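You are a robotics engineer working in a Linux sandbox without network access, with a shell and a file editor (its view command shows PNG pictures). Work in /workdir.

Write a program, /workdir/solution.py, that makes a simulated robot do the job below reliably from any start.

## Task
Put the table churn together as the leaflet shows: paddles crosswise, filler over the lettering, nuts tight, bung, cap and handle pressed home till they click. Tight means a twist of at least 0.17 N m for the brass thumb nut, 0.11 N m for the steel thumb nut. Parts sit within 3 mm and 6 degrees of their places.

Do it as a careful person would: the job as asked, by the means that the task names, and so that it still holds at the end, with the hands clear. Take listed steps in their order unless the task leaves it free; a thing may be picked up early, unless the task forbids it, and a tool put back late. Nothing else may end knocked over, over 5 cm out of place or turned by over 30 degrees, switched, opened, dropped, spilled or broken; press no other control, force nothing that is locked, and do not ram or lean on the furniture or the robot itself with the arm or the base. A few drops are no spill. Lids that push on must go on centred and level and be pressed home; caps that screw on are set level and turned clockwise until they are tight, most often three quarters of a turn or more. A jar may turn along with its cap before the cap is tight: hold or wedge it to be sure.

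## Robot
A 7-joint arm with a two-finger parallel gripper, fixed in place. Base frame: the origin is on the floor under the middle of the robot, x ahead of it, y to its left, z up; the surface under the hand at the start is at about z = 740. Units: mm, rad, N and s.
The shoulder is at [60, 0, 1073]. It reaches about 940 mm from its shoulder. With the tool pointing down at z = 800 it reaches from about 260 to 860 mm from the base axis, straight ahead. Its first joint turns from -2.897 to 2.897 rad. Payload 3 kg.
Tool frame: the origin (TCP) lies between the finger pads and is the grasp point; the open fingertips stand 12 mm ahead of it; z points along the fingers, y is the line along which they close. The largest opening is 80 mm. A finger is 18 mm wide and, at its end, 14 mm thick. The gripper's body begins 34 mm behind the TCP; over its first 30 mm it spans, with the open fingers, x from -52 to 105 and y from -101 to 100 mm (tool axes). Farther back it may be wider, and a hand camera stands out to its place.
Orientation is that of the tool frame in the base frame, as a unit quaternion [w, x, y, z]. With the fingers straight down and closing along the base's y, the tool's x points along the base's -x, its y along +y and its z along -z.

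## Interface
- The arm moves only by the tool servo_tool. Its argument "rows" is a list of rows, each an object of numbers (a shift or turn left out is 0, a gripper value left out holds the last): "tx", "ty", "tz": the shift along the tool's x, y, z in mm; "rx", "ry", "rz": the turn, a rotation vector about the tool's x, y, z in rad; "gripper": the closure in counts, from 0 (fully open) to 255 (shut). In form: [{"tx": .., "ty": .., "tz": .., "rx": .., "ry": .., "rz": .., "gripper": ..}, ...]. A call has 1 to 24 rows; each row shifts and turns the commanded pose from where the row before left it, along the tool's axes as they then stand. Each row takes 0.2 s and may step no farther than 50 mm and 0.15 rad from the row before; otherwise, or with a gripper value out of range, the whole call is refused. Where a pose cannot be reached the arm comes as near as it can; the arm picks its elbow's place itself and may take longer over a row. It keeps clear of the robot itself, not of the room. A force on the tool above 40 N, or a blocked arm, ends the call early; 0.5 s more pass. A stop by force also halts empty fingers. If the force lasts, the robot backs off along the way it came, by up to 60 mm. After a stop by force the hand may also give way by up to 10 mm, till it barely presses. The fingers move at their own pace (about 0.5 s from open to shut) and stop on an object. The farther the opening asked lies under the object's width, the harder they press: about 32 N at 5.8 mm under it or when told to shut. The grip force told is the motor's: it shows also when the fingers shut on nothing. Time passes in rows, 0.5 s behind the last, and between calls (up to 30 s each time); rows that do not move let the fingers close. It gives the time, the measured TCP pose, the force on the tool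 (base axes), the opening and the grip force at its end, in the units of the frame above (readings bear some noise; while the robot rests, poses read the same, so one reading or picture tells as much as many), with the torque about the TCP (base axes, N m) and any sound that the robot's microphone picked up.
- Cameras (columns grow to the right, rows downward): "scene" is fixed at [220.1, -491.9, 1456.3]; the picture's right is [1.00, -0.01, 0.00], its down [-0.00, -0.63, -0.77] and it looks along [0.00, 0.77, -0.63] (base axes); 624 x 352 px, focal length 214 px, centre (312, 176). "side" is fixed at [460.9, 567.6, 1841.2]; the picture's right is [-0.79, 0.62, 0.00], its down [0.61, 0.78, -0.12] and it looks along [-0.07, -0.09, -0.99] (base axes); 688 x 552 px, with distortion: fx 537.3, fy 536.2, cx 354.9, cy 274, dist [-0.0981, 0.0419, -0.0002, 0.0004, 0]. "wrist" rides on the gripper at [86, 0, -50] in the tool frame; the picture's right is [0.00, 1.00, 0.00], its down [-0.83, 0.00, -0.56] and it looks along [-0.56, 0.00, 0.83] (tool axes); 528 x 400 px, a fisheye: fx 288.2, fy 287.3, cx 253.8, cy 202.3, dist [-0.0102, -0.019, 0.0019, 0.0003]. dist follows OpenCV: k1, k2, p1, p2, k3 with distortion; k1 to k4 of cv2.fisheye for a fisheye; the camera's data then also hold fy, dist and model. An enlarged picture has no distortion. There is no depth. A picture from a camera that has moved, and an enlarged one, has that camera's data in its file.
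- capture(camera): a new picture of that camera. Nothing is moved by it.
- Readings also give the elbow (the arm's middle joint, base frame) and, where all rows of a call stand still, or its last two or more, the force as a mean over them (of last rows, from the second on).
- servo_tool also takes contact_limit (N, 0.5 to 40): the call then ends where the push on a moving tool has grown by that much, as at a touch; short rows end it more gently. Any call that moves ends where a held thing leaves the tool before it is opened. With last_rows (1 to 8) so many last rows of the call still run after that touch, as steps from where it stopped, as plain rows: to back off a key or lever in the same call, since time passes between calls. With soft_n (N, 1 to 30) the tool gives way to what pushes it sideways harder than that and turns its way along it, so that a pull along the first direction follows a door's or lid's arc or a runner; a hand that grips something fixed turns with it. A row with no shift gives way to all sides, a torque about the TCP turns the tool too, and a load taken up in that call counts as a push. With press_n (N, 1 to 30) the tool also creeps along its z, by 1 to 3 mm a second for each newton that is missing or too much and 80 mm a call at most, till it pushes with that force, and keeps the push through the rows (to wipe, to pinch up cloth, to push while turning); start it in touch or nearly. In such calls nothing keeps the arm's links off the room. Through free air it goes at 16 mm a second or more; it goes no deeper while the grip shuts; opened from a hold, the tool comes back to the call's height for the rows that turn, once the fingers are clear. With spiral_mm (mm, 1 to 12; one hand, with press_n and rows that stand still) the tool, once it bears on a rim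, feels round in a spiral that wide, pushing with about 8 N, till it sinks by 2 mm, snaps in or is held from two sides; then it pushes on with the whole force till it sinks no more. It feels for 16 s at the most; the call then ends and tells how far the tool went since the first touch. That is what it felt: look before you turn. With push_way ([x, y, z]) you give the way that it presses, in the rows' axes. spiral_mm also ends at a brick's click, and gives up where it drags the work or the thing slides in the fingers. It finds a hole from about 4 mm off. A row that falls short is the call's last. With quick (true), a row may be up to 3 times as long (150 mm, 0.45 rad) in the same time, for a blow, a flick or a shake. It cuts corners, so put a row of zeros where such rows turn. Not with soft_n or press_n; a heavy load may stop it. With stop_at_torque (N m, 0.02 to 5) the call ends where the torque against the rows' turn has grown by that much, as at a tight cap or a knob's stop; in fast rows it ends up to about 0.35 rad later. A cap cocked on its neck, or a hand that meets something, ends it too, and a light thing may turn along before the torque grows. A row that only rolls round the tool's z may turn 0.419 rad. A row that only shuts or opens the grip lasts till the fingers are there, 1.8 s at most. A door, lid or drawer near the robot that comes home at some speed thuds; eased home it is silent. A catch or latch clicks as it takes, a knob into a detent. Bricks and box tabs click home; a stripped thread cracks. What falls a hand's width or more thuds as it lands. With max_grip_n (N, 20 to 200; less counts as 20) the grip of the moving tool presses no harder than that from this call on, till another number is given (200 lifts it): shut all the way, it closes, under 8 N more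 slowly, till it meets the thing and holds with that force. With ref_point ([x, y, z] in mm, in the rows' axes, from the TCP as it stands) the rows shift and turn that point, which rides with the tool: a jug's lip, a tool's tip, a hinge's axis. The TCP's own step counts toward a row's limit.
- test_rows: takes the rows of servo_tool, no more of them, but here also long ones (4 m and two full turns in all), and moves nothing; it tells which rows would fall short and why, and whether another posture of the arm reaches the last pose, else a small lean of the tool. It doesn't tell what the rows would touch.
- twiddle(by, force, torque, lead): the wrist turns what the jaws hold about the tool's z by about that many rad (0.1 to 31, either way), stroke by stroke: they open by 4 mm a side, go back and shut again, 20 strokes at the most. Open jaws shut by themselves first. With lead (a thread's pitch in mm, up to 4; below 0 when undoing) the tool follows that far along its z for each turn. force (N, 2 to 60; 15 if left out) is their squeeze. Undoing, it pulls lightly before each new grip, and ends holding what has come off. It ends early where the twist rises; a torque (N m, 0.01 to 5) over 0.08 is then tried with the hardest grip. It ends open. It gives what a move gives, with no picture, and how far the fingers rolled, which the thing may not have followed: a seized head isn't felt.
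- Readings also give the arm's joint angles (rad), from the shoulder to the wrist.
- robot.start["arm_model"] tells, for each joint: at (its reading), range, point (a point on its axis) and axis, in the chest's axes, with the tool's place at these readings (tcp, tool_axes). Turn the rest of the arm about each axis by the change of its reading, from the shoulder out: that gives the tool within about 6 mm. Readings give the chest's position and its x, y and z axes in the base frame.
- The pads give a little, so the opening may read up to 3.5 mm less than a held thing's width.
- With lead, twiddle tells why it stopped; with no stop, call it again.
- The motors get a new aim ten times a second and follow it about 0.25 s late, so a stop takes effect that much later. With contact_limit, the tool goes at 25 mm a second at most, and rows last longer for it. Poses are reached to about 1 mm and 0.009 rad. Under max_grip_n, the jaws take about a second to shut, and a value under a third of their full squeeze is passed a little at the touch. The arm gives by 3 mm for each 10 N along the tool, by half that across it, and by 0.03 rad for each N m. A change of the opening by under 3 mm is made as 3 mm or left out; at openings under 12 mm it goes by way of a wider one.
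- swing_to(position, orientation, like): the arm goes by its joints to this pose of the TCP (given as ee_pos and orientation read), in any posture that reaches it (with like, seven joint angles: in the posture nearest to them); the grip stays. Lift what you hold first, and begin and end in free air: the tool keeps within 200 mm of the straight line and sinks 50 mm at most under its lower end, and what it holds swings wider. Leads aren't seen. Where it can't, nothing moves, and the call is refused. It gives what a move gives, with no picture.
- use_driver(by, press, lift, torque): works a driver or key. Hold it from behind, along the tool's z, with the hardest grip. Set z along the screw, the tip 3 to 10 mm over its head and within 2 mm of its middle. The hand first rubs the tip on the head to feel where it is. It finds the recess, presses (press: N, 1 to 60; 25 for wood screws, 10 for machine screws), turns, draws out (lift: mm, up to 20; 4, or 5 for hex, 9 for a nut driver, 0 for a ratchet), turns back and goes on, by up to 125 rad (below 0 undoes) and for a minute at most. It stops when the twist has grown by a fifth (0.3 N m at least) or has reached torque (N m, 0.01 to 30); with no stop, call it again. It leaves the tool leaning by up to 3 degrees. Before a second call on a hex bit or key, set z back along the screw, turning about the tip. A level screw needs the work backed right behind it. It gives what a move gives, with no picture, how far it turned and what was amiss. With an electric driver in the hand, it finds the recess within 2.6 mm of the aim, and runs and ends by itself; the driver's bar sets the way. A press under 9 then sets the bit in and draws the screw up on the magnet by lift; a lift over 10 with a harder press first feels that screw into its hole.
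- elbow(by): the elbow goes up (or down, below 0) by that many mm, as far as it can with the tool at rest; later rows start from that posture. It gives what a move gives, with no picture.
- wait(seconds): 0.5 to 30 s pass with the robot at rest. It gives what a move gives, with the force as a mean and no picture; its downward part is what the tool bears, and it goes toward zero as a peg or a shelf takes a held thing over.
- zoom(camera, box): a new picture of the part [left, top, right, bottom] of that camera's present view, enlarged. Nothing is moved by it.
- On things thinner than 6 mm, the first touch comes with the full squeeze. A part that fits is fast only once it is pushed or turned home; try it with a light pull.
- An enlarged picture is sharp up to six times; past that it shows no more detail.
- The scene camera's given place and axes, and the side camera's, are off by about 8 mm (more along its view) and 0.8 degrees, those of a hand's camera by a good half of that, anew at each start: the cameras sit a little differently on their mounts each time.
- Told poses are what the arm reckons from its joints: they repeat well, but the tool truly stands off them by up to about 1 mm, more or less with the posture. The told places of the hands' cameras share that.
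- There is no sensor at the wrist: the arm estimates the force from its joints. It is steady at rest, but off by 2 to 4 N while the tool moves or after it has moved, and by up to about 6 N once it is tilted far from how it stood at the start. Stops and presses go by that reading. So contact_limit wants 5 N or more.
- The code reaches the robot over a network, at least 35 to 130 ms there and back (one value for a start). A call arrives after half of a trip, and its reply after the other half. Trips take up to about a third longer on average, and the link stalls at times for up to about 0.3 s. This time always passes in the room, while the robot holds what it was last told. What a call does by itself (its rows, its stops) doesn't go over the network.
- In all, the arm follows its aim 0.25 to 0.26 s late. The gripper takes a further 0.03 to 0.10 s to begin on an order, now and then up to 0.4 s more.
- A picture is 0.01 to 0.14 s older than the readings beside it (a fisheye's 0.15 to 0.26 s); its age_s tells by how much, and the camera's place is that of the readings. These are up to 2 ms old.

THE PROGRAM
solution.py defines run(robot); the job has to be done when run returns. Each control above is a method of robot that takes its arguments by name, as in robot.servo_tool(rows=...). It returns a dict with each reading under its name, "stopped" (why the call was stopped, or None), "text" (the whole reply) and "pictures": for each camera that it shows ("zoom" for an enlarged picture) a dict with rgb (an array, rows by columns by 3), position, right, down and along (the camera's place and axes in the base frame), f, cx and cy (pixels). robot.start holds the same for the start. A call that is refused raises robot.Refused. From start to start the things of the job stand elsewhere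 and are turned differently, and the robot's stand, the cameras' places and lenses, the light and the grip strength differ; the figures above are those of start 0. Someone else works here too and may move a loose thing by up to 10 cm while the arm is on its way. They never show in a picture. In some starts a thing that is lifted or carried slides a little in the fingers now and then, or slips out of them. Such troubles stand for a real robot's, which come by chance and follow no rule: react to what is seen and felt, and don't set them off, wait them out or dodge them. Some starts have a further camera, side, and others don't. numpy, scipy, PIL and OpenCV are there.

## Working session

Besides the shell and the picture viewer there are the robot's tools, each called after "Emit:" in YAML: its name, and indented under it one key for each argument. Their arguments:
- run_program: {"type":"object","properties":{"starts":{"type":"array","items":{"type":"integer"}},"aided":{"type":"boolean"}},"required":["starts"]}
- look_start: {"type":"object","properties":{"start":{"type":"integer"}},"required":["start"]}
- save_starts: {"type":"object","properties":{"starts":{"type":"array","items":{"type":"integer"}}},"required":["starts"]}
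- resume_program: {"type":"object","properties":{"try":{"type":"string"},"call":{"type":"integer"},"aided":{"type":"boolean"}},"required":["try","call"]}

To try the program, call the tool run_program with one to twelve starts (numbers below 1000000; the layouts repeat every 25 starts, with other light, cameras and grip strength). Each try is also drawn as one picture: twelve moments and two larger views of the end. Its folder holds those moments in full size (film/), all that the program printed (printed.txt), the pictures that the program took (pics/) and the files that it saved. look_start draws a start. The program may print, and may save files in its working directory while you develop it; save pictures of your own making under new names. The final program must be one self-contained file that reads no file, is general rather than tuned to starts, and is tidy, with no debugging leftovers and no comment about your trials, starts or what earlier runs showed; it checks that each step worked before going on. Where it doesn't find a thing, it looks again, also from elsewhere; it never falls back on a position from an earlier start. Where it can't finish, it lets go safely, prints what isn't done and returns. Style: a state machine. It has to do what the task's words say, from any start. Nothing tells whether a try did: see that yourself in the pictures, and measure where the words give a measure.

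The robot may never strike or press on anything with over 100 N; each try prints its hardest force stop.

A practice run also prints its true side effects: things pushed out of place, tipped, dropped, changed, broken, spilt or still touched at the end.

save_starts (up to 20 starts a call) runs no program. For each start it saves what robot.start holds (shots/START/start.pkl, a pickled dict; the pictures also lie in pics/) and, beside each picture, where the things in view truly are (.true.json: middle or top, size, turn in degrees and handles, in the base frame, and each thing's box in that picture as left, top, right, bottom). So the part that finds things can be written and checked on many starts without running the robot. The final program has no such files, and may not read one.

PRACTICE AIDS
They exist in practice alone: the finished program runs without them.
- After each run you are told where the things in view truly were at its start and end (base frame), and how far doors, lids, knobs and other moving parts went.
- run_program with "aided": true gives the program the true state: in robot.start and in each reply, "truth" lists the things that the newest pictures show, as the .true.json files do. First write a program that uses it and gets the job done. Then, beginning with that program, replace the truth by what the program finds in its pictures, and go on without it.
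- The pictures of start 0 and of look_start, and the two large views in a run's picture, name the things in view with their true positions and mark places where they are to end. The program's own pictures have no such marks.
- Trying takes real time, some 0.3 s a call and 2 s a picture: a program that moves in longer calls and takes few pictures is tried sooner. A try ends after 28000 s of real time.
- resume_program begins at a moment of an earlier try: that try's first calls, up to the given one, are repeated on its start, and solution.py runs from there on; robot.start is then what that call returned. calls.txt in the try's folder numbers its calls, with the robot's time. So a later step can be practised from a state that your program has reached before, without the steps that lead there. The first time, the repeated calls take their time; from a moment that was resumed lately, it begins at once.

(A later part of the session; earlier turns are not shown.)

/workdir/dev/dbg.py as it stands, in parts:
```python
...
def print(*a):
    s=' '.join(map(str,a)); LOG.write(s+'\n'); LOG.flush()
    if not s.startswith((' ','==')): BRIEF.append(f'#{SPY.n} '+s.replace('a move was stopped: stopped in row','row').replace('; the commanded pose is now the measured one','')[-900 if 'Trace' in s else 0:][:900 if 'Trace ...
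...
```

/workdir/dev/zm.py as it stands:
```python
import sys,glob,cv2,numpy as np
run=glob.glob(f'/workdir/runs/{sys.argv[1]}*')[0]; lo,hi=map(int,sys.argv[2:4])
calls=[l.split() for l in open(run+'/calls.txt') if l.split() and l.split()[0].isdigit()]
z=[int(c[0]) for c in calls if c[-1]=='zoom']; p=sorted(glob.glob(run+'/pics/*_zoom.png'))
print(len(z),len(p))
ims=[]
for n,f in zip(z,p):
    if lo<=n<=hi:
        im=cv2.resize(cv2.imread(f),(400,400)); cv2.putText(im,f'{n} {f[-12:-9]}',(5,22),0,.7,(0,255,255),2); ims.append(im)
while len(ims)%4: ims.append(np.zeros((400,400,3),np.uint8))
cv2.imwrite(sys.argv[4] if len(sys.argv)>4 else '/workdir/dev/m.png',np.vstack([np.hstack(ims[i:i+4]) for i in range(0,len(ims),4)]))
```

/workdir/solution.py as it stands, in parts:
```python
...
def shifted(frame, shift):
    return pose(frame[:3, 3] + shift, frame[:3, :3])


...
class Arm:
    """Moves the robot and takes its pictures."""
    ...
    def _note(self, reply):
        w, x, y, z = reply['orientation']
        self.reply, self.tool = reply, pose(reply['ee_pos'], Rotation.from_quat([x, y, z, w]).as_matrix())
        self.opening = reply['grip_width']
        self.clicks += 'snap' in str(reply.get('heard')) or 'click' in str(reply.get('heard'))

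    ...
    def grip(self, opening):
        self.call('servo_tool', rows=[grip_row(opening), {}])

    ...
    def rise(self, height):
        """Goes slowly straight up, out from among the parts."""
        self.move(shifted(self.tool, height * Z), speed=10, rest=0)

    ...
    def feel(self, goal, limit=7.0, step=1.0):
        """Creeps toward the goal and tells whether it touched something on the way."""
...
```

Emit:
run_program:
  starts: [152,142,149,151,140,133]

```text
start 152: the program ran to its end; ended at 2038 s after 816 calls; force stops 0; side effects: none; picture: runs/068_start152/film.png
truly, at the start (base frame, mm): churn crock middle [542.0, 436.0, 804.0], turned 44.0 degrees; churn spindle middle [472.0, 614.0, 821.0], turned -51.0 degrees; churn paddle middle [218.0, 624.0, 752.0], turned -112.0 degrees; churn paddle middle [385.0, 745.0, 752.0], turned 111.0 degrees; paddle collar middle [405.0, 305.0, 747.0], turned 98.0 degrees; churn lid middle [852.0, 279.0, 767.0], turned -76.0 degrees; churn pinion middle [402.0, 646.0, 750.0], turned -21.0 degrees; crank wheel middle [672.0, 193.0, 760.0], turned 172.0 degrees; brass thumb nut middle [353.0, 535.0, 747.0], turned -157.0 degrees; brass thumb nut middle [369.0, 458.0, 747.0], turned -82.0 degrees; spindle cap middle [616.0, 532.0, 748.0], turned -99.0 degrees; steel thumb nut middle [530.0, 212.0, 746.0], turned 0.0 degrees; crank handle middle [636.0, 322.0, 750.0], turned -19.0 degrees; filler bung middle [285.0, 506.0, 752.0], turned -68.0 degrees
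truly, at the end (base frame, mm): churn crock middle [514.0, 393.0, 804.0], turned 46.0 degrees; churn spindle middle [514.0, 393.0, 824.0], turned -134.0 degrees; churn paddle middle [514.0, 393.0, 782.0], turned -135.0 degrees; churn paddle middle [514.0, 393.0, 820.0], turned 136.0 degrees; paddle collar middle [514.0, 394.0, 801.0], turned 101.0 degrees; churn lid middle [514.0, 393.0, 867.0], turned 46.0 degrees; churn pinion middle [514.0, 394.0, 872.0], turned -44.0 degrees; crank wheel middle [481.0, 425.0, 882.0], turned -20.0 degrees; brass thumb nut middle [459.0, 338.0, 859.0], turned 126.0 degrees; brass thumb nut middle [568.0, 449.0, 859.0], turned -118.0 degrees; spindle cap middle [514.0, 393.0, 897.0], turned -69.0 degrees; steel thumb nut middle [481.0, 425.0, 889.0], turned -43.0 degrees; crank handle middle [507.0, 416.0, 907.0], turned -1.0 degrees; filler bung middle [540.0, 367.0, 852.0], turned -21.0 degrees; spindle holder middle [476.0, 615.0, 749.0], turned -66.0 degrees; table churn leaflet middle [706.0, 643.0, 873.0], turned -49.0 degrees
The churn is put together.

start 142: the program ran to its end; ended at 1917 s after 793 calls; force stops 0; side effects: none; picture: runs/068_start142/film.png
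truly, at the start (base frame, mm): churn crock middle [593.0, 382.0, 804.0], turned -42.0 degrees; churn spindle middle [602.0, 579.0, 821.0], turned -57.0 degrees; churn paddle middle [515.0, 499.0, 752.0], turned 52.0 degrees; churn paddle middle [246.0, 642.0, 752.0], turned 24.0 degrees; paddle collar middle [623.0, 173.0, 747.0], turned 130.0 degrees; churn lid middle [843.0, 311.0, 767.0], turned -33.0 degrees; churn pinion middle [676.0, 460.0, 750.0], turned 106.0 degrees; crank wheel middle [697.0, 107.0, 760.0], turned -152.0 degrees; brass thumb nut middle [449.0, 295.0, 747.0], turned -65.0 degrees; brass thumb nut middle [865.0, 126.0, 747.0], turned -111.0 degrees; spindle cap middle [402.0, 698.0, 748.0], turned 143.0 degrees; steel thumb nut middle [712.0, 266.0, 746.0], turned -83.0 degrees; crank handle middle [726.0, 5.0, 750.0], turned -165.0 degrees; filler bung middle [565.0, 188.0, 752.0], turned -164.0 degrees
truly, at the end (base frame, mm): churn crock middle [591.0, 384.0, 804.0], turned -38.0 degrees; churn spindle middle [591.0, 384.0, 824.0], turned -127.0 degrees; churn paddle middle [591.0, 384.0, 820.0], turned 53.0 degrees; churn paddle middle [591.0, 383.0, 782.0], turned 143.0 degrees; paddle collar middle [591.0, 383.0, 801.0], turned 154.0 degrees; churn lid middle [591.0, 384.0, 867.0], turned -38.0 degrees; churn pinion middle [591.0, 383.0, 872.0], turned -37.0 degrees; crank wheel middle [619.0, 420.0, 882.0], turned -102.0 degrees; brass thumb nut middle [653.0, 336.0, 859.0], turned 10.0 degrees; brass thumb nut middle [529.0, 431.0, 859.0], turned -155.0 degrees; spindle cap middle [591.0, 384.0, 897.0], turned 106.0 degrees; steel thumb nut middle [619.0, 420.0, 889.0], turned -128.0 degrees; crank handle middle [613.0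, 394.0, 907.0], turned -59.0 degrees; filler bung middle [569.0, 354.0, 852.0], turned -157.0 degrees; spindle holder middle [606.0, 581.0, 749.0], turned -72.0 degrees; table churn leaflet middle [821.0, 621.0, 873.0], turned -46.0 degrees
The churn is put together.

start 149: the program ran to its end; ended at 1992 s after 782 calls; force stops 0; side effects: none; picture: runs/068_start149/film.png
truly, at the start (base frame, mm): churn crock middle [433.0, 421.0, 804.0], turned -42.0 degrees; churn spindle middle [403.0, 597.0, 821.0], turned -9.0 degrees; churn paddle middle [547.0, 501.0, 752.0], turned -86.0 degrees; churn paddle middle [331.0, 310.0, 752.0], turned 68.0 degrees; paddle collar middle [155.0, 683.0, 747.0], turned 20.0 degrees; churn lid middle [655.0, 296.0, 767.0], turned -66.0 degrees; churn pinion middle [118.0, 641.0, 750.0], turned 24.0 degrees; crank wheel middle [504.0, 173.0, 760.0], turned -79.0 degrees; brass thumb nut middle [177.0, 491.0, 747.0], turned -137.0 degrees; brass thumb nut middle [358.0, 209.0, 747.0], turned -39.0 degrees; spindle cap middle [304.0, 622.0, 748.0], turned -113.0 degrees; steel thumb nut middle [628.0, 137.0, 746.0], turned -9.0 degrees; crank handle middle [683.0, 92.0, 750.0], turned 83.0 degrees; filler bung middle [257.0, 576.0, 752.0], turned -34.0 degrees
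truly, at the end (base frame, mm): churn crock middle [430.0, 422.0, 804.0], turned -42.0 degrees; churn spindle middle [430.0, 422.0, 824.0], turned -41.0 degrees; churn paddle middle [430.0, 421.0, 820.0], turned -131.0 degrees; churn paddle middle [430.0, 421.0, 782.0], turned 139.0 degrees; paddle collar middle [430.0, 421.0, 801.0], turned -11.0 degrees; churn lid middle [430.0, 422.0, 867.0], turned -42.0 degrees; churn pinion middle [429.0, 421.0, 872.0], turned -41.0 degrees; crank wheel middle [460.0, 455.0, 882.0], turned -106.0 degrees; brass thumb nut middle [372.0, 474.0, 859.0], turned -150.0 degrees; brass thumb nut middle [488.0, 370.0, 859.0], turned 12.0 degrees; spindle cap middle [430.0, 422.0, 897.0], turned -139.0 degrees; steel thumb nut middle [460.0, 456.0, 889.0], turned 37.0 degrees; crank handle middle [453.0, 430.0, 907.0], turned 58.0 degrees; filler bung middle [405.0, 394.0, 852.0], turned -76.0 degrees; spindle holder middle [404.0, 600.0, 749.0], turned -24.0 degrees; table churn leaflet middle [684.0, 595.0, 873.0], turned -46.0 degrees
first paddle: the part is not where it was seen
The churn is put together.

start 151: the program ran to its end; ended at 1928 s after 785 calls; force stops 0; side effects: none; picture: runs/068_start151/film.png
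truly, at the start (base frame, mm): churn crock middle [502.0, 382.0, 804.0], turned -32.0 degrees; churn spindle middle [498.0, 596.0, 821.0], turned -32.0 degrees; churn paddle middle [292.0, 584.0, 752.0], turned 34.0 degrees; churn paddle middle [351.0, 318.0, 752.0], turned 100.0 degrees; paddle collar middle [191.0, 568.0, 747.0], turned 79.0 degrees; churn lid middle [872.0, 171.0, 767.0], turned -152.0 degrees; churn pinion middle [436.0, 621.0, 750.0], turned 62.0 degrees; crank wheel middle [687.0, 321.0, 760.0], turned 88.0 degrees; brass thumb nut middle [460.0, 265.0, 747.0], turned -47.0 degrees; brass thumb nut middle [609.0, 446.0, 747.0], turned 170.0 degrees; spindle cap middle [357.0, 525.0, 748.0], turned 166.0 degrees; steel thumb nut middle [553.0, 144.0, 746.0], turned -19.0 degrees; crank handle middle [602.0, 118.0, 750.0], turned 130.0 degrees; filler bung middle [657.0, 466.0, 752.0], turned 141.0 degrees
truly, at the end (base frame, mm): churn crock middle [501.0, 380.0, 804.0], turned -28.0 degrees; churn spindle middle [501.0, 380.0, 824.0], turned -27.0 degrees; churn paddle middle [500.0, 380.0, 820.0], turned 62.0 degrees; churn paddle middle [501.0, 381.0, 782.0], turned 152.0 degrees; paddle collar middle [501.0, 380.0, 801.0], turned 36.0 degrees; churn lid middle [501.0, 380.0, 867.0], turned -28.0 degrees; churn pinion middle [501.0, 380.0, 872.0], turned -27.0 degrees; crank wheel middle [523.0, 421.0, 882.0], turned -92.0 degrees; brass thumb nut middle [570.0, 344.0, 859.0], turned -138.0 degrees; brass thumb nut middle [432.0, 417.0, 859.0], turned 21.0 degrees; spindle cap middle [501.0, 380.0, 897.0], turned 140.0 degrees; steel thumb nut middle [523.0, 421.0, 889.0], turned 13.0 degrees; crank handle middle [522.0, 394.0,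 907.0], turned -64.0 degrees; filler bung middle [484.0, 348.0, 852.0], turned 143.0 degrees; spindle holder middle [501.0, 598.0, 749.0], turned -47.0 degrees; table churn leaflet middle [755.0, 581.0, 873.0], turned -42.0 degrees
The churn is put together.

start 140: the program ran to its end; ended at 2129 s after 911 calls; force stops 0; side effects: none; picture: runs/068_start140/film.png
truly, at the start (base frame, mm): churn crock middle [502.0, 399.0, 804.0], turned -78.0 degrees; churn spindle middle [426.0, 583.0, 821.0], turned -34.0 degrees; churn paddle middle [398.0, 750.0, 752.0], turned -87.0 degrees; churn paddle middle [205.0, 606.0, 752.0], turned -50.0 degrees; paddle collar middle [495.0, 220.0, 747.0], turned 62.0 degrees; churn lid middle [915.0, 106.0, 767.0], turned 74.0 degrees; churn pinion middle [320.0, 363.0, 750.0], turned 127.0 degrees; crank wheel middle [648.0, 255.0, 760.0], turned -138.0 degrees; brass thumb nut middle [403.0, 506.0, 747.0], turned 148.0 degrees; brass thumb nut middle [639.0, 81.0, 747.0], turned -49.0 degrees; spindle cap middle [157.0, 543.0, 748.0], turned -107.0 degrees; steel thumb nut middle [813.0, 238.0, 746.0], turned -15.0 degrees; crank handle middle [661.0, 163.0, 750.0], turned -24.0 degrees; filler bung middle [675.0, 457.0, 752.0], turned -150.0 degrees; spindle holder middle [430.0, 586.0, 749.0], turned -49.0 degrees
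truly, at the end (base frame, mm): churn crock middle [501.0, 401.0, 804.0], turned -81.0 degrees; churn spindle middle [501.0, 401.0, 824.0], turned 10.0 degrees; churn paddle middle [501.0, 400.0, 820.0], turned -171.0 degrees; churn paddle middle [501.0, 401.0, 782.0], turned -80.0 degrees; paddle collar middle [501.0, 400.0, 801.0], turned 103.0 degrees; churn lid middle [501.0, 401.0, 867.0], turned -81.0 degrees; churn pinion middle [501.0, 401.0, 872.0], turned 10.0 degrees; crank wheel middle [546.0, 408.0, 882.0], turned -137.0 degrees; brass thumb nut middle [489.0, 478.0, 859.0], turned -138.0 degrees; brass thumb nut middle [514.0, 324.0, 859.0], turned 0.0 degrees; spindle cap middle [501.0, 401.0, 897.0], turned -142.0 degrees; steel thumb nut middle [546.0, 409.0, 889.0], turned -47.0 degrees; crank handle middle [526.0, 390.0, 907.0], turned -136.0 degrees; filler bung middle [465.0, 395.0, 852.0], turned 159.0 degrees; spindle holder middle [429.0, 586.0, 749.0], turned -49.0 degrees; table churn leaflet middle [712.0, 677.0, 873.0], turned -48.0 degrees
pinion: the part has slipped out of the fingers
steel nut: the part has slipped out of the fingers
The churn is put together.

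start 133: the program ran to its end; ended at 1875 s after 768 calls; force stops 0; side effects: none; picture: runs/068_start133/film.png
truly, at the start (base frame, mm): churn crock middle [551.0, 570.0, 804.0], turned 57.0 degrees; churn spindle middle [441.0, 692.0, 821.0], turned -9.0 degrees; churn paddle middle [381.0, 623.0, 752.0], turned -47.0 degrees; churn paddle middle [364.0, 790.0, 752.0], turned -117.0 degrees; paddle collar middle [642.0, 376.0, 747.0], turned -68.0 degrees; churn lid middle [792.0, 327.0, 767.0], turned 118.0 degrees; churn pinion middle [304.0, 622.0, 750.0], turned 70.0 degrees; crank wheel middle [819.0, 88.0, 760.0], turned -23.0 degrees; brass thumb nut middle [533.0, 344.0, 747.0], turned 162.0 degrees; brass thumb nut middle [408.0, 483.0, 747.0], turned 75.0 degrees; spindle cap middle [206.0, 637.0, 748.0], turned -146.0 degrees; steel thumb nut middle [643.0, 312.0, 746.0], turned 170.0 degrees; crank handle middle [659.0, 203.0, 750.0], turned -170.0 degrees; filler bung middle [466.0, 358.0, 752.0], turned -130.0 degrees
truly, at the end (base frame, mm): churn crock middle [527.0, 527.0, 804.0], turned 44.0 degrees; churn spindle middle [526.0, 527.0, 824.0], turned -47.0 degrees; churn paddle middle [527.0, 527.0, 782.0], turned 44.0 degrees; churn paddle middle [527.0, 527.0, 820.0], turned -46.0 degrees; paddle collar middle [526.0, 527.0, 801.0], turned -68.0 degrees; churn lid middle [527.0, 527.0, 867.0], turned 43.0 degrees; churn pinion middle [527.0, 527.0, 872.0], turned 133.0 degrees; crank wheel middle [497.0, 560.0, 882.0], turned -13.0 degrees; brass thumb nut middle [583.0, 581.0, 859.0], turned 150.0 degrees; brass thumb nut middle [470.0, 473.0, 859.0], turned 80.0 degrees; spindle cap middle [526.0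, 527.0, 897.0], turned -178.0 degrees; steel thumb nut middle [496.0, 560.0, 889.0], turned -103.0 degrees; crank handle middle [523.0, 554.0, 907.0], turned 106.0 degrees; filler bung middle [553.0, 500.0, 852.0], turned -56.0 degrees; spindle holder middle [443.0, 695.0, 749.0], turned -24.0 degrees; table churn leaflet middle [806.0, 657.0, 873.0], turned -50.0 degrees
The churn is put together.
```

View /workdir/runs/068_start140/film.png

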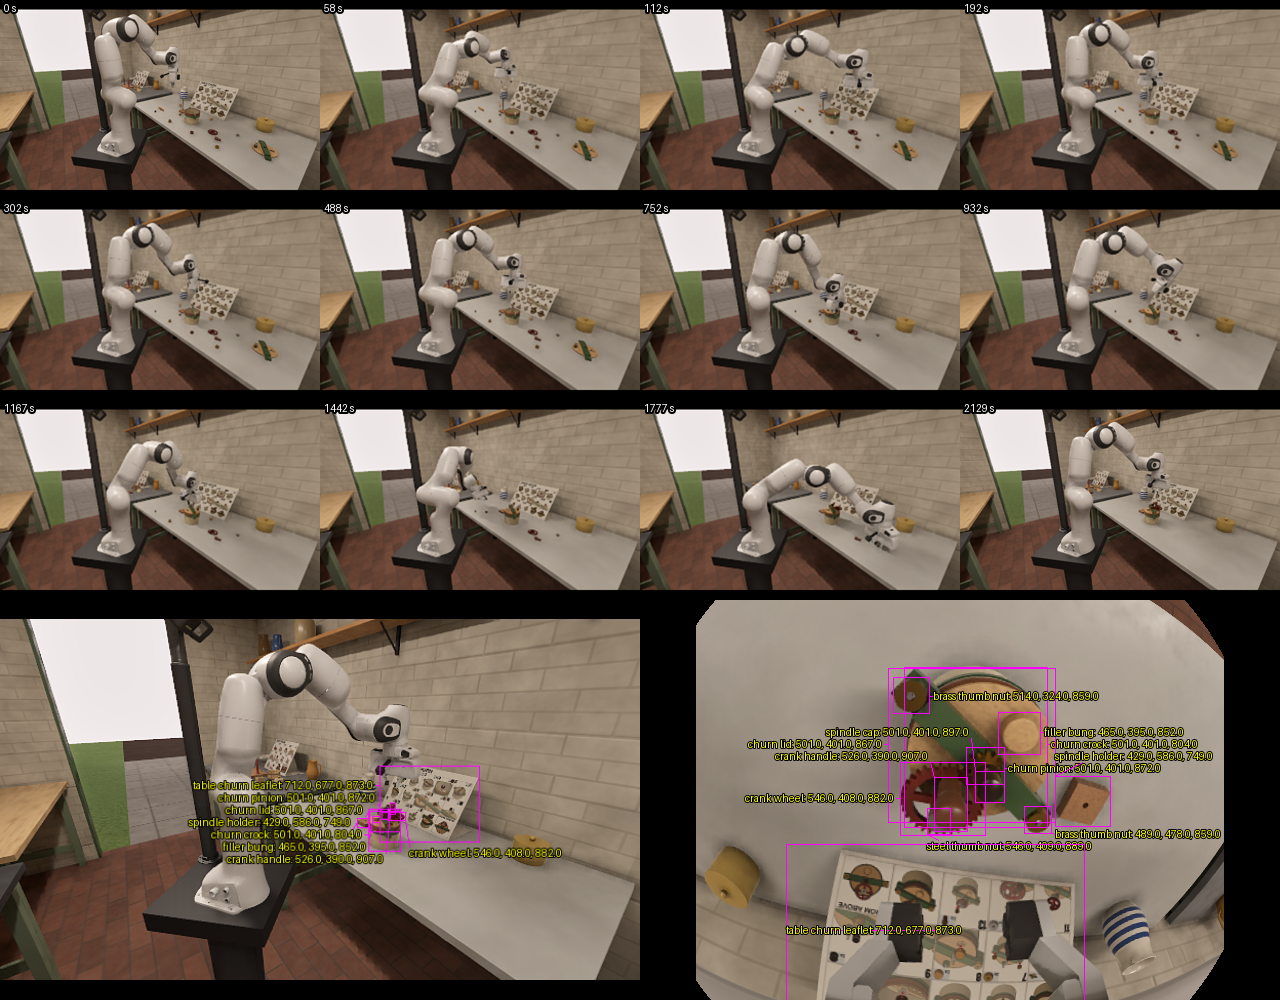

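```bash
cd /workdir; cmp solution.py dev/clean_v3.py && echo same; for d in runs/068_*; do echo $d; cat $d/printed.txt; done; ls runs/068_start140 runs/068_start140/film; df -h /workdir | tail -1; du -sh runs
```

```text
same
runs/068_start133
The churn is put together.
runs/068_start140
pinion: the part has slipped out of the fingers
steel nut: the part has slipped out of the fingers
The churn is put together.
runs/068_start142
The churn is put together.
runs/068_start149
first paddle: the part is not where it was seen
The churn is put together.
runs/068_start151
The churn is put together.
runs/068_start152
The churn is put together.
runs/068_start140:
calls.txt
film
film.png
pics
printed.txt
solution.py

runs/068_start140/film:
00_0s.png
01_58s.png
02_112s.png
03_192s.png
04_302s.png
05_488s.png
06_752s.png
07_932s.png
08_1167s.png
09_1442s.png
10_1777s.png
11_2129s.png
/dev/vda        252G  6.3G   75G   8% /
4.8G	runs
```

Emit:
run_program:
  starts: [130,131,132,134,135,136]

```text
start 130: the program ran to its end; ended at 2032 s after 822 calls; force stops 0; side effects: none; picture: runs/069_start130/film.png
truly, at the start (base frame, mm): churn crock middle [630.0, 351.0, 804.0], turned -57.0 degrees; churn spindle middle [388.0, 484.0, 821.0], turned -30.0 degrees; churn paddle middle [511.0, 545.0, 752.0], turned 76.0 degrees; churn paddle middle [482.0, 247.0, 752.0], turned 170.0 degrees; paddle collar middle [392.0, 370.0, 747.0], turned 111.0 degrees; churn lid middle [893.0, 106.0, 767.0], turned 106.0 degrees; churn pinion middle [245.0, 510.0, 750.0], turned 69.0 degrees; crank wheel middle [594.0, 148.0, 760.0], turned -43.0 degrees; brass thumb nut middle [706.0, 461.0, 747.0], turned 160.0 degrees; brass thumb nut middle [870.0, -83.0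, 747.0], turned 147.0 degrees; spindle cap middle [510.0, 410.0, 748.0], turned -121.0 degrees; steel thumb nut middle [794.0, 7.0, 746.0], turned 85.0 degrees; crank handle middle [700.0, -14.0, 750.0], turned 152.0 degrees; filler bung middle [321.0, 464.0, 752.0], turned 175.0 degrees; spindle holder middle [391.0, 487.0, 749.0], turned -45.0 degrees
truly, at the end (base frame, mm): churn crock middle [596.0, 337.0, 804.0], turned -58.0 degrees; churn spindle middle [596.0, 337.0, 824.0], turned -58.0 degrees; churn paddle middle [596.0, 337.0, 820.0], turned 32.0 degrees; churn paddle middle [596.0, 337.0, 782.0], turned -58.0 degrees; paddle collar middle [596.0, 337.0, 801.0], turned 82.0 degrees; churn lid middle [596.0, 337.0, 867.0], turned -58.0 degrees; churn pinion middle [596.0, 337.0, 872.0], turned 32.0 degrees; crank wheel middle [634.0, 361.0, 882.0], turned -121.0 degrees; brass thumb nut middle [638.0, 272.0, 859.0], turned -113.0 degrees; brass thumb nut middle [554.0, 403.0, 859.0], turned -104.0 degrees; spindle cap middle [596.0, 337.0, 897.0], turned -164.0 degrees; steel thumb nut middle [634.0, 361.0, 889.0], turned 117.0 degrees; crank handle middle [620.0, 338.0, 907.0], turned -91.0 degrees; filler bung middle [564.0, 317.0, 852.0], turned 148.0 degrees; table churn leaflet middle [844.0, 536.0, 873.0], turned -40.0 degrees; spindle holder middle [391.0, 486.0, 749.0], turned -45.0 degrees
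The churn is put together.

start 131: the program ran to its end; ended at 1966 s after 824 calls; force stops 1, the hardest at 40 N; side effects: none; picture: runs/069_start131/film.png
truly, at the start (base frame, mm): churn crock middle [425.0, 477.0, 804.0], turned 24.0 degrees; churn spindle middle [315.0, 613.0, 821.0], turned -40.0 degrees; churn paddle middle [69.0, 646.0, 752.0], turned -160.0 degrees; churn paddle middle [199.0, 459.0, 752.0], turned -112.0 degrees; paddle collar middle [291.0, 391.0, 747.0], turned 159.0 degrees; churn lid middle [751.0, 291.0, 767.0], turned 70.0 degrees; churn pinion middle [88.0, 536.0, 750.0], turned -87.0 degrees; crank wheel middle [545.0, 332.0, 760.0], turned -19.0 degrees; brass thumb nut middle [247.0, 654.0, 747.0], turned 97.0 degrees; brass thumb nut middle [280.0, 537.0, 747.0], turned -99.0 degrees; spindle cap middle [193.0, 557.0, 748.0], turned -138.0 degrees; steel thumb nut middle [436.0, 273.0, 746.0], turned -123.0 degrees; crank handle middle [537.0, 110.0, 750.0], turned 174.0 degrees; filler bung middle [373.0, 283.0, 752.0], turned -165.0 degrees
truly, at the end (base frame, mm): churn crock middle [419.0, 478.0, 804.0], turned 23.0 degrees; churn spindle middle [419.0, 477.0, 824.0], turned -66.0 degrees; churn paddle middle [418.0, 477.0, 820.0], turned 114.0 degrees; churn paddle middle [419.0, 478.0, 782.0], turned -156.0 degrees; paddle collar middle [419.0, 477.0, 801.0], turned 153.0 degrees; churn lid middle [419.0, 477.0, 867.0], turned 23.0 degrees; churn pinion middle [419.0, 477.0, 872.0], turned -66.0 degrees; crank wheel middle [401.0, 519.0, 882.0], turned -33.0 degrees; brass thumb nut middle [347.0, 447.0, 859.0], turned -20.0 degrees; brass thumb nut middle [491.0, 509.0,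 859.0], turned -163.0 degrees; spindle cap middle [419.0, 477.0, 897.0], turned -174.0 degrees; steel thumb nut middle [401.0, 519.0, 889.0], turned -54.0 degrees; crank handle middle [424.0, 504.0, 907.0], turned -64.0 degrees; filler bung middle [434.0, 443.0, 852.0], turned -112.0 degrees; table churn leaflet middle [613.0, 672.0, 873.0], turned -40.0 degrees; spindle holder middle [318.0, 615.0, 749.0], turned -55.0 degrees
first brass nut: the part is not where it was seen
second brass nut: the part has slipped out of the fingers
The churn is put together.

start 132: the program ran to its end; ended at 1866 s after 744 calls; force stops 0; side effects: none; picture: runs/069_start132/film.png
truly, at the start (base frame, mm): churn crock middle [515.0, 460.0, 804.0], turned 116.0 degrees; churn spindle middle [364.0, 614.0, 821.0], turned -28.0 degrees; churn paddle middle [252.0, 554.0, 752.0], turned 20.0 degrees; churn paddle middle [24.0, 610.0, 752.0], turned 22.0 degrees; paddle collar middle [363.0, 289.0, 747.0], turned -135.0 degrees; churn lid middle [648.0, 232.0, 767.0], turned -130.0 degrees; churn pinion middle [305.0, 413.0, 750.0], turned -156.0 degrees; crank wheel middle [733.0, 31.0, 760.0], turned 32.0 degrees; brass thumb nut middle [331.0, 363.0, 747.0], turned -62.0 degrees; brass thumb nut middle [392.0, 225.0, 747.0], turned 151.0 degrees; spindle cap middle [360.0, 747.0, 748.0], turned 147.0 degrees; steel thumb nut middle [676.0, 409.0, 746.0], turned 53.0 degrees; crank handle middle [432.0, 191.0, 750.0], turned 46.0 degrees; filler bung middle [403.0, 390.0, 752.0], turned -167.0 degrees
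truly, at the end (base frame, mm): churn crock middle [512.0, 457.0, 804.0], turned 115.0 degrees; churn spindle middle [513.0, 458.0, 824.0], turned -64.0 degrees; churn paddle middle [513.0, 458.0, 782.0], turned 118.0 degrees; churn paddle middle [513.0, 458.0, 820.0], turned -154.0 degrees; paddle collar middle [512.0, 458.0, 801.0], turned -125.0 degrees; churn lid middle [513.0, 458.0, 867.0], turned 115.0 degrees; churn pinion middle [512.0, 458.0, 872.0], turned 116.0 degrees; crank wheel middle [472.0, 439.0, 882.0], turned 59.0 degrees; brass thumb nut middle [545.0, 387.0, 859.0], turned -52.0 degrees; brass thumb nut middle [479.0, 528.0, 859.0], turned -173.0 degrees; spindle cap middle [512.0, 458.0, 897.0], turned -168.0 degrees; steel thumb nut middle [471.0, 438.0, 889.0], turned 102.0 degrees; crank handle middle [486.0, 462.0, 907.0], turned -48.0 degrees; filler bung middle [547.0, 473.0, 852.0], turned 173.0 degrees; table churn leaflet middle [662.0, 636.0, 873.0], turned -41.0 degrees; spindle holder middle [367.0, 616.0, 749.0], turned -43.0 degrees
The churn is put together.

start 134: the program ran to its end; ended at 2059 s after 873 calls; force stops 0; side effects: none; picture: runs/069_start134/film.png
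truly, at the start (base frame, mm): churn crock middle [543.0, 291.0, 804.0], turned -144.0 degrees; churn spindle middle [549.0, 556.0, 821.0], turned -7.0 degrees; churn paddle middle [191.0, 542.0, 752.0], turned -138.0 degrees; churn paddle middle [309.0, 491.0, 752.0], turned 98.0 degrees; paddle collar middle [621.0, 513.0, 747.0], turned 58.0 degrees; churn lid middle [848.0, 296.0, 767.0], turned 71.0 degrees; churn pinion middle [439.0, 667.0, 750.0], turned -77.0 degrees; crank wheel middle [711.0, 158.0, 760.0], turned -109.0 degrees; brass thumb nut middle [369.0, 547.0, 747.0], turned -2.0 degrees; brass thumb nut middle [703.0, 372.0, 747.0], turned 155.0 degrees; spindle cap middle [405.0, 569.0, 748.0], turned -47.0 degrees; steel thumb nut middle [450.0, 196.0, 746.0], turned -47.0 degrees; crank handle middle [724.0, 14.0, 750.0], turned 114.0 degrees; filler bung middle [672.0, 49.0, 752.0], turned 84.0 degrees
truly, at the end (base frame, mm): churn crock middle [546.0, 293.0, 804.0], turned -147.0 degrees; churn spindle middle [545.0, 293.0, 824.0], turned -57.0 degrees; churn paddle middle [545.0, 293.0, 820.0], turned -56.0 degrees; churn paddle middle [545.0, 293.0, 782.0], turned 34.0 degrees; paddle collar middle [546.0, 294.0, 801.0], turned 51.0 degrees; churn lid middle [545.0, 294.0, 867.0], turned -147.0 degrees; churn pinion middle [545.0, 294.0, 872.0], turned -57.0 degrees; crank wheel middle [570.0, 256.0, 882.0], turned 157.0 degrees; brass thumb nut middle [480.0, 250.0, 859.0], turned -73.0 degrees; brass thumb nut middle [611.0, 336.0, 859.0], turned 114.0 degrees; spindle cap middle [545.0, 293.0, 897.0], turned -79.0 degrees; steel thumb nut middle [571.0, 256.0, 889.0], turned -146.0 degrees; crank handle middle [545.0, 267.0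, 907.0], turned 2.0 degrees; filler bung middle [525.0, 325.0, 852.0], turned 167.0 degrees; spindle holder middle [550.0, 559.0, 749.0], turned -22.0 degrees; table churn leaflet middle [717.0, 643.0, 873.0], turned -47.0 degrees
wheel: the part does not go on
handle: the part has slipped out of the fingers
The churn is put together.

start 135: the program ran to its end; ended at 1930 s after 794 calls; force stops 1, the hardest at 40 N; side effects: none; picture: runs/069_start135/film.png
truly, at the start (base frame, mm): churn crock middle [570.0, 362.0, 804.0], turned -77.0 degrees; churn spindle middle [529.0, 568.0, 821.0], turned -24.0 degrees; churn paddle middle [328.0, 613.0, 752.0], turned 53.0 degrees; churn paddle middle [274.0, 466.0, 752.0], turned 36.0 degrees; paddle collar middle [452.0, 239.0, 747.0], turned -170.0 degrees; churn lid middle [723.0, 193.0, 767.0], turned 146.0 degrees; churn pinion middle [333.0, 538.0, 750.0], turned 49.0 degrees; crank wheel middle [762.0, 6.0, 760.0], turned 16.0 degrees; brass thumb nut middle [496.0, 214.0, 747.0], turned 160.0 degrees; brass thumb nut middle [843.0, 280.0, 747.0], turned -14.0 degrees; spindle cap middle [375.0, 427.0, 748.0], turned -152.0 degrees; steel thumb nut middle [708.0, 471.0, 746.0], turned -143.0 degrees; crank handle middle [616.0, 72.0, 750.0], turned 153.0 degrees; filler bung middle [388.0, 292.0, 752.0], turned 62.0 degrees
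truly, at the end (base frame, mm): churn crock middle [556.0, 352.0, 804.0], turned -80.0 degrees; churn spindle middle [555.0, 352.0, 824.0], turned -79.0 degrees; churn paddle middle [556.0, 351.0, 820.0], turned 10.0 degrees; churn paddle middle [555.0, 352.0, 782.0], turned 100.0 degrees; paddle collar middle [555.0, 352.0, 801.0], turned -173.0 degrees; churn lid middle [555.0, 352.0, 867.0], turned -80.0 degrees; churn pinion middle [555.0, 352.0, 872.0], turned 11.0 degrees; crank wheel middle [600.0, 359.0, 882.0], turned -145.0 degrees; brass thumb nut middle [569.0, 275.0, 859.0], turned -156.0 degrees; brass thumb nut middle [542.0, 429.0, 859.0], turned 27.0 degrees; spindle cap middle [555.0, 352.0, 897.0], turned -171.0 degrees; steel thumb nut middle [601.0, 359.0, 889.0], turned -102.0 degrees; crank handle middle [578.0, 343.0, 907.0], turned -130.0 degrees; filler bung middle [519.0, 346.0, 854.0], turned 11.0 degrees; spindle holder middle [532.0, 571.0, 749.0], turned -39.0 degrees; table churn leaflet middle [797.0, 597.0, 873.0], turned -42.0 degrees
second brass nut: the nut was not turned: the force on the tool passed its limit at 40 N (the readings are from after the stop); the commanded pose is now the measured one
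The churn is put together.

start 136: the program ran to its end; ended at 2051 s after 821 calls; force stops 0; side effects: none; picture: runs/069_start136/film.png
truly, at the start (base frame, mm): churn crock middle [538.0, 426.0, 804.0], turned -96.0 degrees; churn spindle middle [412.0, 549.0, 821.0], turned -45.0 degrees; churn paddle middle [370.0, 669.0, 752.0], turned -125.0 degrees; churn paddle middle [197.0, 632.0, 752.0], turned 82.0 degrees; paddle collar middle [291.0, 706.0, 747.0], turned 151.0 degrees; churn lid middle [743.0, 307.0, 767.0], turned -90.0 degrees; churn pinion middle [487.0, 659.0, 750.0], turned -110.0 degrees; crank wheel middle [385.0, 328.0, 760.0], turned 20.0 degrees; brass thumb nut middle [288.0, 361.0, 747.0], turned -25.0 degrees; brass thumb nut middle [641.0, 132.0, 747.0], turned -152.0 degrees; spindle cap middle [307.0, 592.0, 748.0], turned 109.0 degrees; steel thumb nut middle [746.0, 80.0, 746.0], turned -147.0 degrees; crank handle middle [487.0, 236.0, 750.0], turned -138.0 degrees; filler bung middle [331.0, 475.0, 752.0], turned 79.0 degrees
truly, at the end (base frame, mm): churn crock middle [537.0, 428.0, 804.0], turned -96.0 degrees; churn spindle middle [537.0, 427.0, 824.0], turned -91.0 degrees; churn paddle middle [537.0, 427.0, 820.0], turned 178.0 degrees; churn paddle middle [537.0, 427.0, 782.0], turned 88.0 degrees; paddle collar middle [537.0, 427.0, 801.0], turned 119.0 degrees; churn lid middle [538.0, 428.0, 867.0], turned -96.0 degrees; churn pinion middle [537.0, 427.0, 872.0], turned 179.0 degrees; crank wheel middle [582.0, 423.0, 882.0], turned -163.0 degrees; brass thumb nut middle [529.0, 350.0, 859.0], turned -22.0 degrees; brass thumb nut middle [545.0, 505.0, 859.0], turned -144.0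 degrees; spindle cap middle [537.0, 427.0, 897.0], turned 78.0 degrees; steel thumb nut middle [583.0, 423.0, 889.0], turned -133.0 degrees; crank handle middle [557.0, 414.0, 907.0], turned 22.0 degrees; filler bung middle [501.0, 431.0, 852.0], turned 23.0 degrees; spindle holder middle [416.0, 551.0, 749.0], turned -60.0 degrees; table churn leaflet middle [678.0, 695.0, 873.0], turned -46.0 degrees
second brass nut: the nut is not between the fingers
bung: the part is not where it was seen
The churn is put together.
```

```bash
cd /workdir; cat dev/probe.py; python3 - <<'E'
import re
for run in ('069_start135','069_start131'):
    C=[l.split() for l in open(f'/workdir/runs/{run}/calls.txt') if l.split() and l.split()[0].isdigit()]
    s=''
    for c in C:
        n=int(c[0]); k={'servo_tool':'.','zoom':'z','twiddle':'T','wait':'W','elbow':'e','swing_to':'S'}.get(c[-1],'?')
        s+=(f'\n{n:4d} ' if n%50==0 else ' ' if n%10==0 else '')+k
    print(run,s)
E
```

```text
def run(robot):
    r=robot.start
    print(r.get('text','')[:1500])
    t=robot.capture(camera='wrist').get('truth',[]); t=t if isinstance(t,list) else t['things']
    for x in t: print(x['name'],x['centre'],x.get('yaw'),x.get('tilt'))
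    robot.capture(camera='scene')
069_start135 ..S.e.ez. z.z.z.z.z. z.z.z.z.z. z..z..z..z .z..z..z.z
  50 ..z..z.z.. z..z.z..z. .z...z...z ........z. zz........
 100 .z..z.z... .z.......z .zz....... ....z..z.z ....z.....
 150 ..z...zz.. .........z ..z.z....z .......z.z z.........
 200 ..z..z.z.z .z.....z.. .......z.z z......... ...z..z.z.
 250 ...z...... .z.zz..... ...z...... .......... ..........
 300 .z..z.z... z......ez. ........z. .......z.z z........z
 350 .......... .......... .....T.T.T .T.T...z.. .....T...z
 400 ........T. T.T.TW.... z..z.ez..z .........T ...z......
 450 ..T.T.T... z........T .T.T...z.. z.ez.z..z. ..z.......
 500 .z...zz... .......z.. z.z...z... ....z.zz.. ........z.
 550 .z.z....z. ......z.zz .......... .z.z.z.... z.........
 600 z...zz.... .....z..z. z..z...... ......z... .z........
 650 z......... z........z ...zz..... ...z...... ..........
 700 .......... .T.T.T.T.T .T...z..z. z....z...z ........ez
 750 ........z. ......z.zz .......... z..z.zW..W ..W..
069_start131 ..S..e.ez .z.z.z.ez. ez.z.z.z.z .z.z..z..z ..z.e.ez.z
  50 ..z.z.z.z. .z..z.z.z. .z..z..z.. .ez...z... ....z.zz..
 100 .......z.. z.z....z.. .....z...z z......... ..z..z.z..
 150 ..z....... z.zz...... .....z..z. z....z.... ...z.zz...
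 200 ........z. .z.z.z.z.. ...z...... .e.z...zz. ..........
 250 .z..z.z... .zW....S.. z.z.z.z.ez .ez.z.z.z. z.z..z...z
 300 .ez..e..z. ......z.zz .......... z......... ..........
 350 ........z. .z.z...z.. ...W....S. e.ez.ez.z. z.z.z.z.z.
 400 z.z.z..z.. .z.ez....z .......z.z z........z ..........
 450 .......... .....T.T.T .T.T..e.ez .......T.. .z........
 500 T.T.T.T.T. T..e.z..e. .....T.T.T ..e.ez.e.e z..z.z.ez.
 550 ..z....... .z...zz... ......e.z. e.z.ez..e. z.......z.
 600 zz........ ..z..z.z.. ..z....... z.zz...... ....z.z.z.
 650 ....z..... ...z...zz. ........z. .z.z....z. .......z..
 700 .zz....... .z........ .......... .......... T.T.T.T.T.
 750 T.T..e.z.. z.ez....z. .z.......z ........z. ......z.zz
 800 .......... z..z.zW..W ..W..
```

```bash
cd /workdir; python3 - <<'E'
for run,lo,hi in (('069_start135',488,524),('069_start135',394,420)):
    C=[l.split() for l in open(f'/workdir/runs/{run}/calls.txt') if l.split() and l.split()[0].isdigit()]
    print(' '.join(f"{c[0]}{c[-1][0]}:{float(c[1])-float(p[1]):.1f}" for p,c in zip(C,C[1:]) if lo<=int(c[0])<=hi))
E
cd dev; python3 zm.py 069_start135 488 524 m.png; cat r6.py
```

```text
488z:0.1 489s:1.4 490s:4.4 491s:5.0 492z:0.1 493s:1.9 494s:2.4 495s:1.5 496s:1.0 497s:2.8 498s:2.1 499s:2.5 500s:2.2 501z:0.1 502s:1.6 503s:1.5 504s:2.4 505z:0.1 506z:0.3 507s:1.9 508s:2.0 509s:1.9 510s:2.5 511s:2.7 512s:3.0 513s:2.0 514s:1.7 515s:1.8 516s:2.6 517z:0.0 518s:2.8 519s:2.6 520z:0.0 521s:3.4 522z:0.1 523s:1.5 524s:2.8
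394s:2.7 395t:8.4 396s:1.8 397s:1.8 398s:2.5 399z:0.1 400s:1.4 401s:2.2 402s:3.8 403s:2.5 404s:1.9 405s:2.0 406s:1.0 407s:2.7 408t:7.3 409s:4.2 410t:7.5 411s:4.2 412t:8.0 413s:4.1 414t:11.2 415w:2.1 416s:1.1 417s:3.2 418s:1.6 419s:3.2 420z:0.0
143 143
def run(robot):
    rng=np.random.default_rng(2)
    arm=Arm.__new__(Arm); arm.robot=robot; arm.clicks=0; arm._note(robot.start); base=arm.tool
    r=arm.call('servo_tool',rows=[{'gripper':255},{}],max_grip_n=20); print('first max20',r['stopped'],r['grip_width'],r['grasp_force'])
    r=arm.call('servo_tool',rows=[{'gripper':255},{}],max_grip_n=200); print(' then full',r['stopped'],r['grip_width'],r['grasp_force'])
    arm.grip(33)
    def cyc(tag,n,T,**k):
        out=[]; arm.follow(straight(arm.tool,T),rest=3); fz=[]
        for i in range(n):
            d=rng.uniform(-1,1,4)*(0.8,0.6,1.5,0.02); G=T@pose(d[:3])@turn(Z,d[3])
            r=arm.call('servo_tool',rows=[{'gripper':150},{}]+rows_through([arm.tool,G])+[{},{},{'gripper':255},{}],**k); fz.append(r['wrist_force'][2])
            if r['stopped']: out.append(f"{i}:{np.round(d,2)} {r['stopped'].split(' at ')[-1][:6]}")
        print(tag,n,r['grip_width'],np.round(np.percentile(fz,(50,99)),1),out); arm.call('servo_tool',rows=[{'gripper':150},{}],max_grip_n=200)
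    cyc('askew max20',300,base,max_grip_n=20)
    P=base[:3,3]; cyc('square lean',300,standing(P,np.radians(29))@pose(-P)@base)
    cyc('askew plain',200,base)
```

View /workdir/dev/m.png

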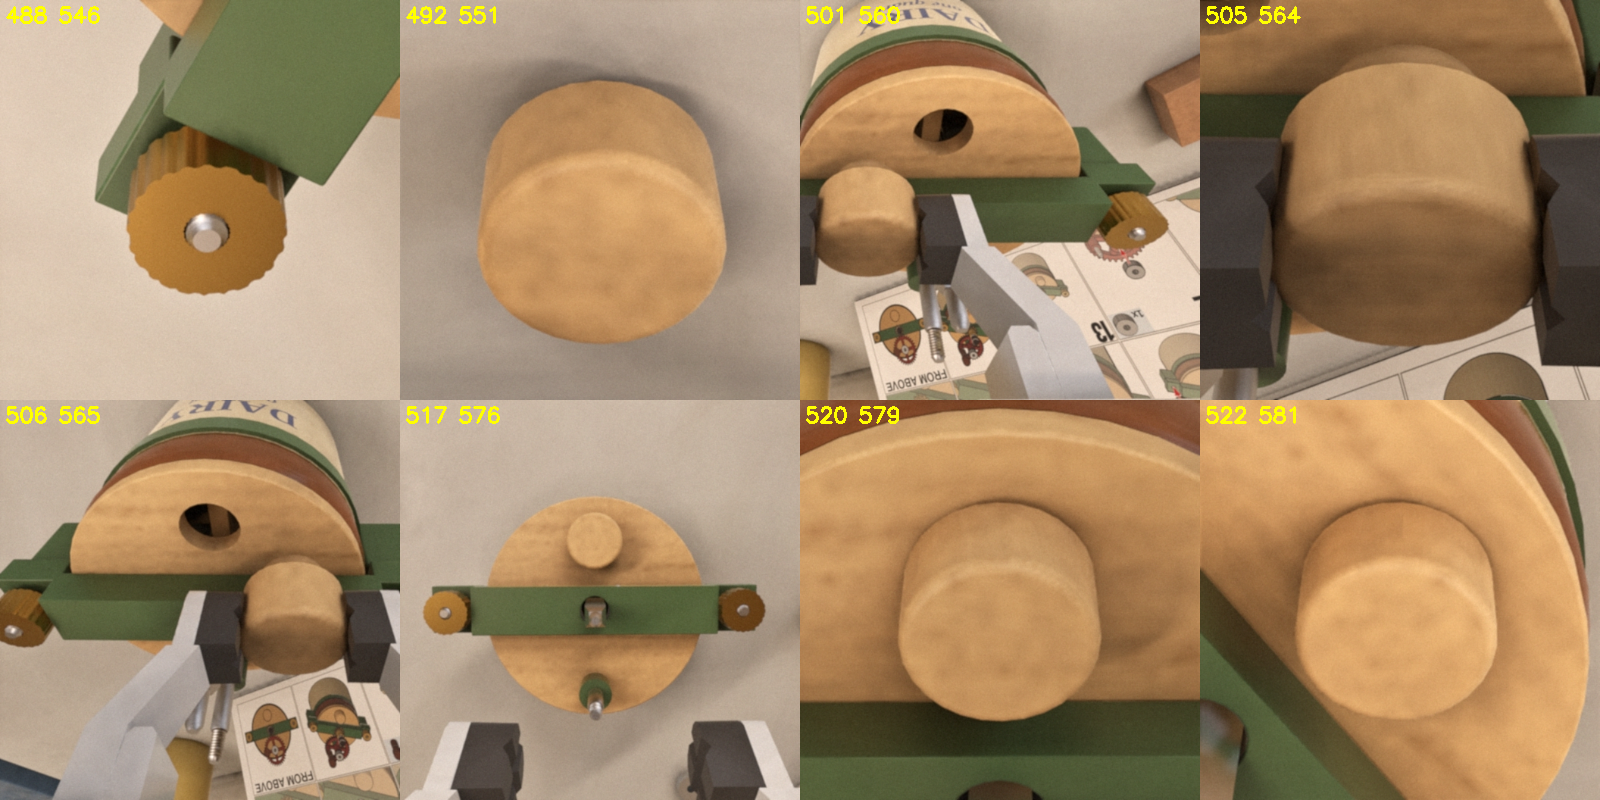

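```bash
cd /workdir/dev; cat > r7.py <<'E'
def run(robot):
    arm=Arm.__new__(Arm); arm.robot=robot; arm.clicks=0; arm._note(robot.start)
    def show(tag):
        r=arm.reply; t=robot.capture(camera='wrist').get('truth',[]); t=t if isinstance(t,list) else t['things']
        print(tag,r['ee_pos'],r['wrist_force'],r['grip_width'],r.get('heard'),str(r['stopped'])[:40],[x['centre'] for x in t if 'bung' in x['name']])
    show('start')
    if arm.opening>33: return
    for force in (6.,10.,14.,20.):
        arm.feel(shifted(arm.tool,-10*Z),force,0.5); show(force)
    arm.grip(38); show('open'); arm.rise(40); show('up')
E
python3 - <<'E'
import glob
src=''.join(open(f).read() for f in sorted(glob.glob('/workdir/src/p[0-9]_*.py')))
open('/workdir/solution.py','w').write(src+'\n'+open('/workdir/dev/r7.py').read())
E
```

```text
(no output)
```

Emit:
resume_program:
  try: "069_start135"
  call: 512
  aided: true

```text
start 135: the program ran to its end; ended at 1314 s after 13 calls; force stops 1, the hardest at 40 N; side effects: none; picture: runs/070_start135/film.png
truly, at the start (base frame, mm): churn crock middle [570.0, 362.0, 804.0], turned -77.0 degrees; churn spindle middle [529.0, 568.0, 821.0], turned -24.0 degrees; churn paddle middle [328.0, 613.0, 752.0], turned 53.0 degrees; churn paddle middle [274.0, 466.0, 752.0], turned 36.0 degrees; paddle collar middle [452.0, 239.0, 747.0], turned -170.0 degrees; churn lid middle [723.0, 193.0, 767.0], turned 146.0 degrees; churn pinion middle [333.0, 538.0, 750.0], turned 49.0 degrees; crank wheel middle [762.0, 6.0, 760.0], turned 16.0 degrees; brass thumb nut middle [496.0, 214.0, 747.0], turned 160.0 degrees; brass thumb nut middle [843.0, 280.0, 747.0], turned -14.0 degrees; spindle cap middle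 [375.0, 427.0, 748.0], turned -152.0 degrees; steel thumb nut middle [708.0, 471.0, 746.0], turned -143.0 degrees; crank handle middle [616.0, 72.0, 750.0], turned 153.0 degrees; filler bung middle [388.0, 292.0, 752.0], turned 62.0 degrees
truly, at the end (base frame, mm): churn crock middle [568.0, 360.0, 804.0], turned -78.0 degrees; churn spindle middle [568.0, 360.0, 824.0], turned -77.0 degrees; churn paddle middle [568.0, 360.0, 820.0], turned 12.0 degrees; churn paddle middle [568.0, 360.0, 782.0], turned 102.0 degrees; paddle collar middle [568.0, 361.0, 801.0], turned -171.0 degrees; churn lid middle [568.0, 360.0, 867.0], turned -78.0 degrees; churn pinion middle [333.0, 538.0, 750.0], turned 49.0 degrees; crank wheel middle [762.0, 6.0, 760.0], turned 16.0 degrees; brass thumb nut middle [584.0, 284.0, 859.0], turned -153.0 degrees; brass thumb nut middle [551.0, 436.0, 859.0], turned 30.0 degrees; spindle cap middle [375.0, 427.0, 748.0], turned -152.0 degrees; steel thumb nut middle [708.0, 471.0, 746.0], turned -143.0 degrees; crank handle middle [616.0, 72.0, 750.0], turned 153.0 degrees; filler bung middle [532.0, 352.0, 852.0], turned 14.0 degrees; spindle holder middle [532.0, 571.0, 749.0], turned -39.0 degrees; table churn leaflet middle [797.0, 597.0, 873.0], turned -42.0 degrees
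start [531.0, 352.2, 865.0] [-2.4, 0.5, -4.9] 27.2 snap stopped in row 12: the force on the tool [[531.0, 352.0, 854.0]]
6.0 [531.0, 352.2, 865.0] [-1.4, 0.4, 0.7] 27.2 None stopped in row 10: the force on the tool [[531.0, 352.0, 854.0]]
10.0 [531.0, 352.2, 864.8] [-0.6, 0.8, 1.4] 27.2 None stopped in row 9: the force on the tool  [[531.0, 352.0, 854.0]]
14.0 [531.0, 352.5, 863.2] [-0.3, 0.7, 2.1] 27.2 None stopped in row 14: the force on the tool [[532.0, 352.0, 852.0]]
20.0 [530.9, 352.5, 863.2] [0.0, 0.9, 2.3] 27.2 None stopped in row 19: the force on the tool [[531.0, 352.0, 852.0]]
open [531.9, 352.4, 863.1] [0.2, 0.5, 1.4] 38.2 None None [[532.0, 352.0, 852.0]]
up [531.3, 352.1, 902.5] [-1.4, 1.9, 1.2] 38.2 None None [[532.0, 352.0, 852.0]]
```

```bash
cp /workdir/dev/clean_v3.py /workdir/solution.py
```

```text
(no output)
```

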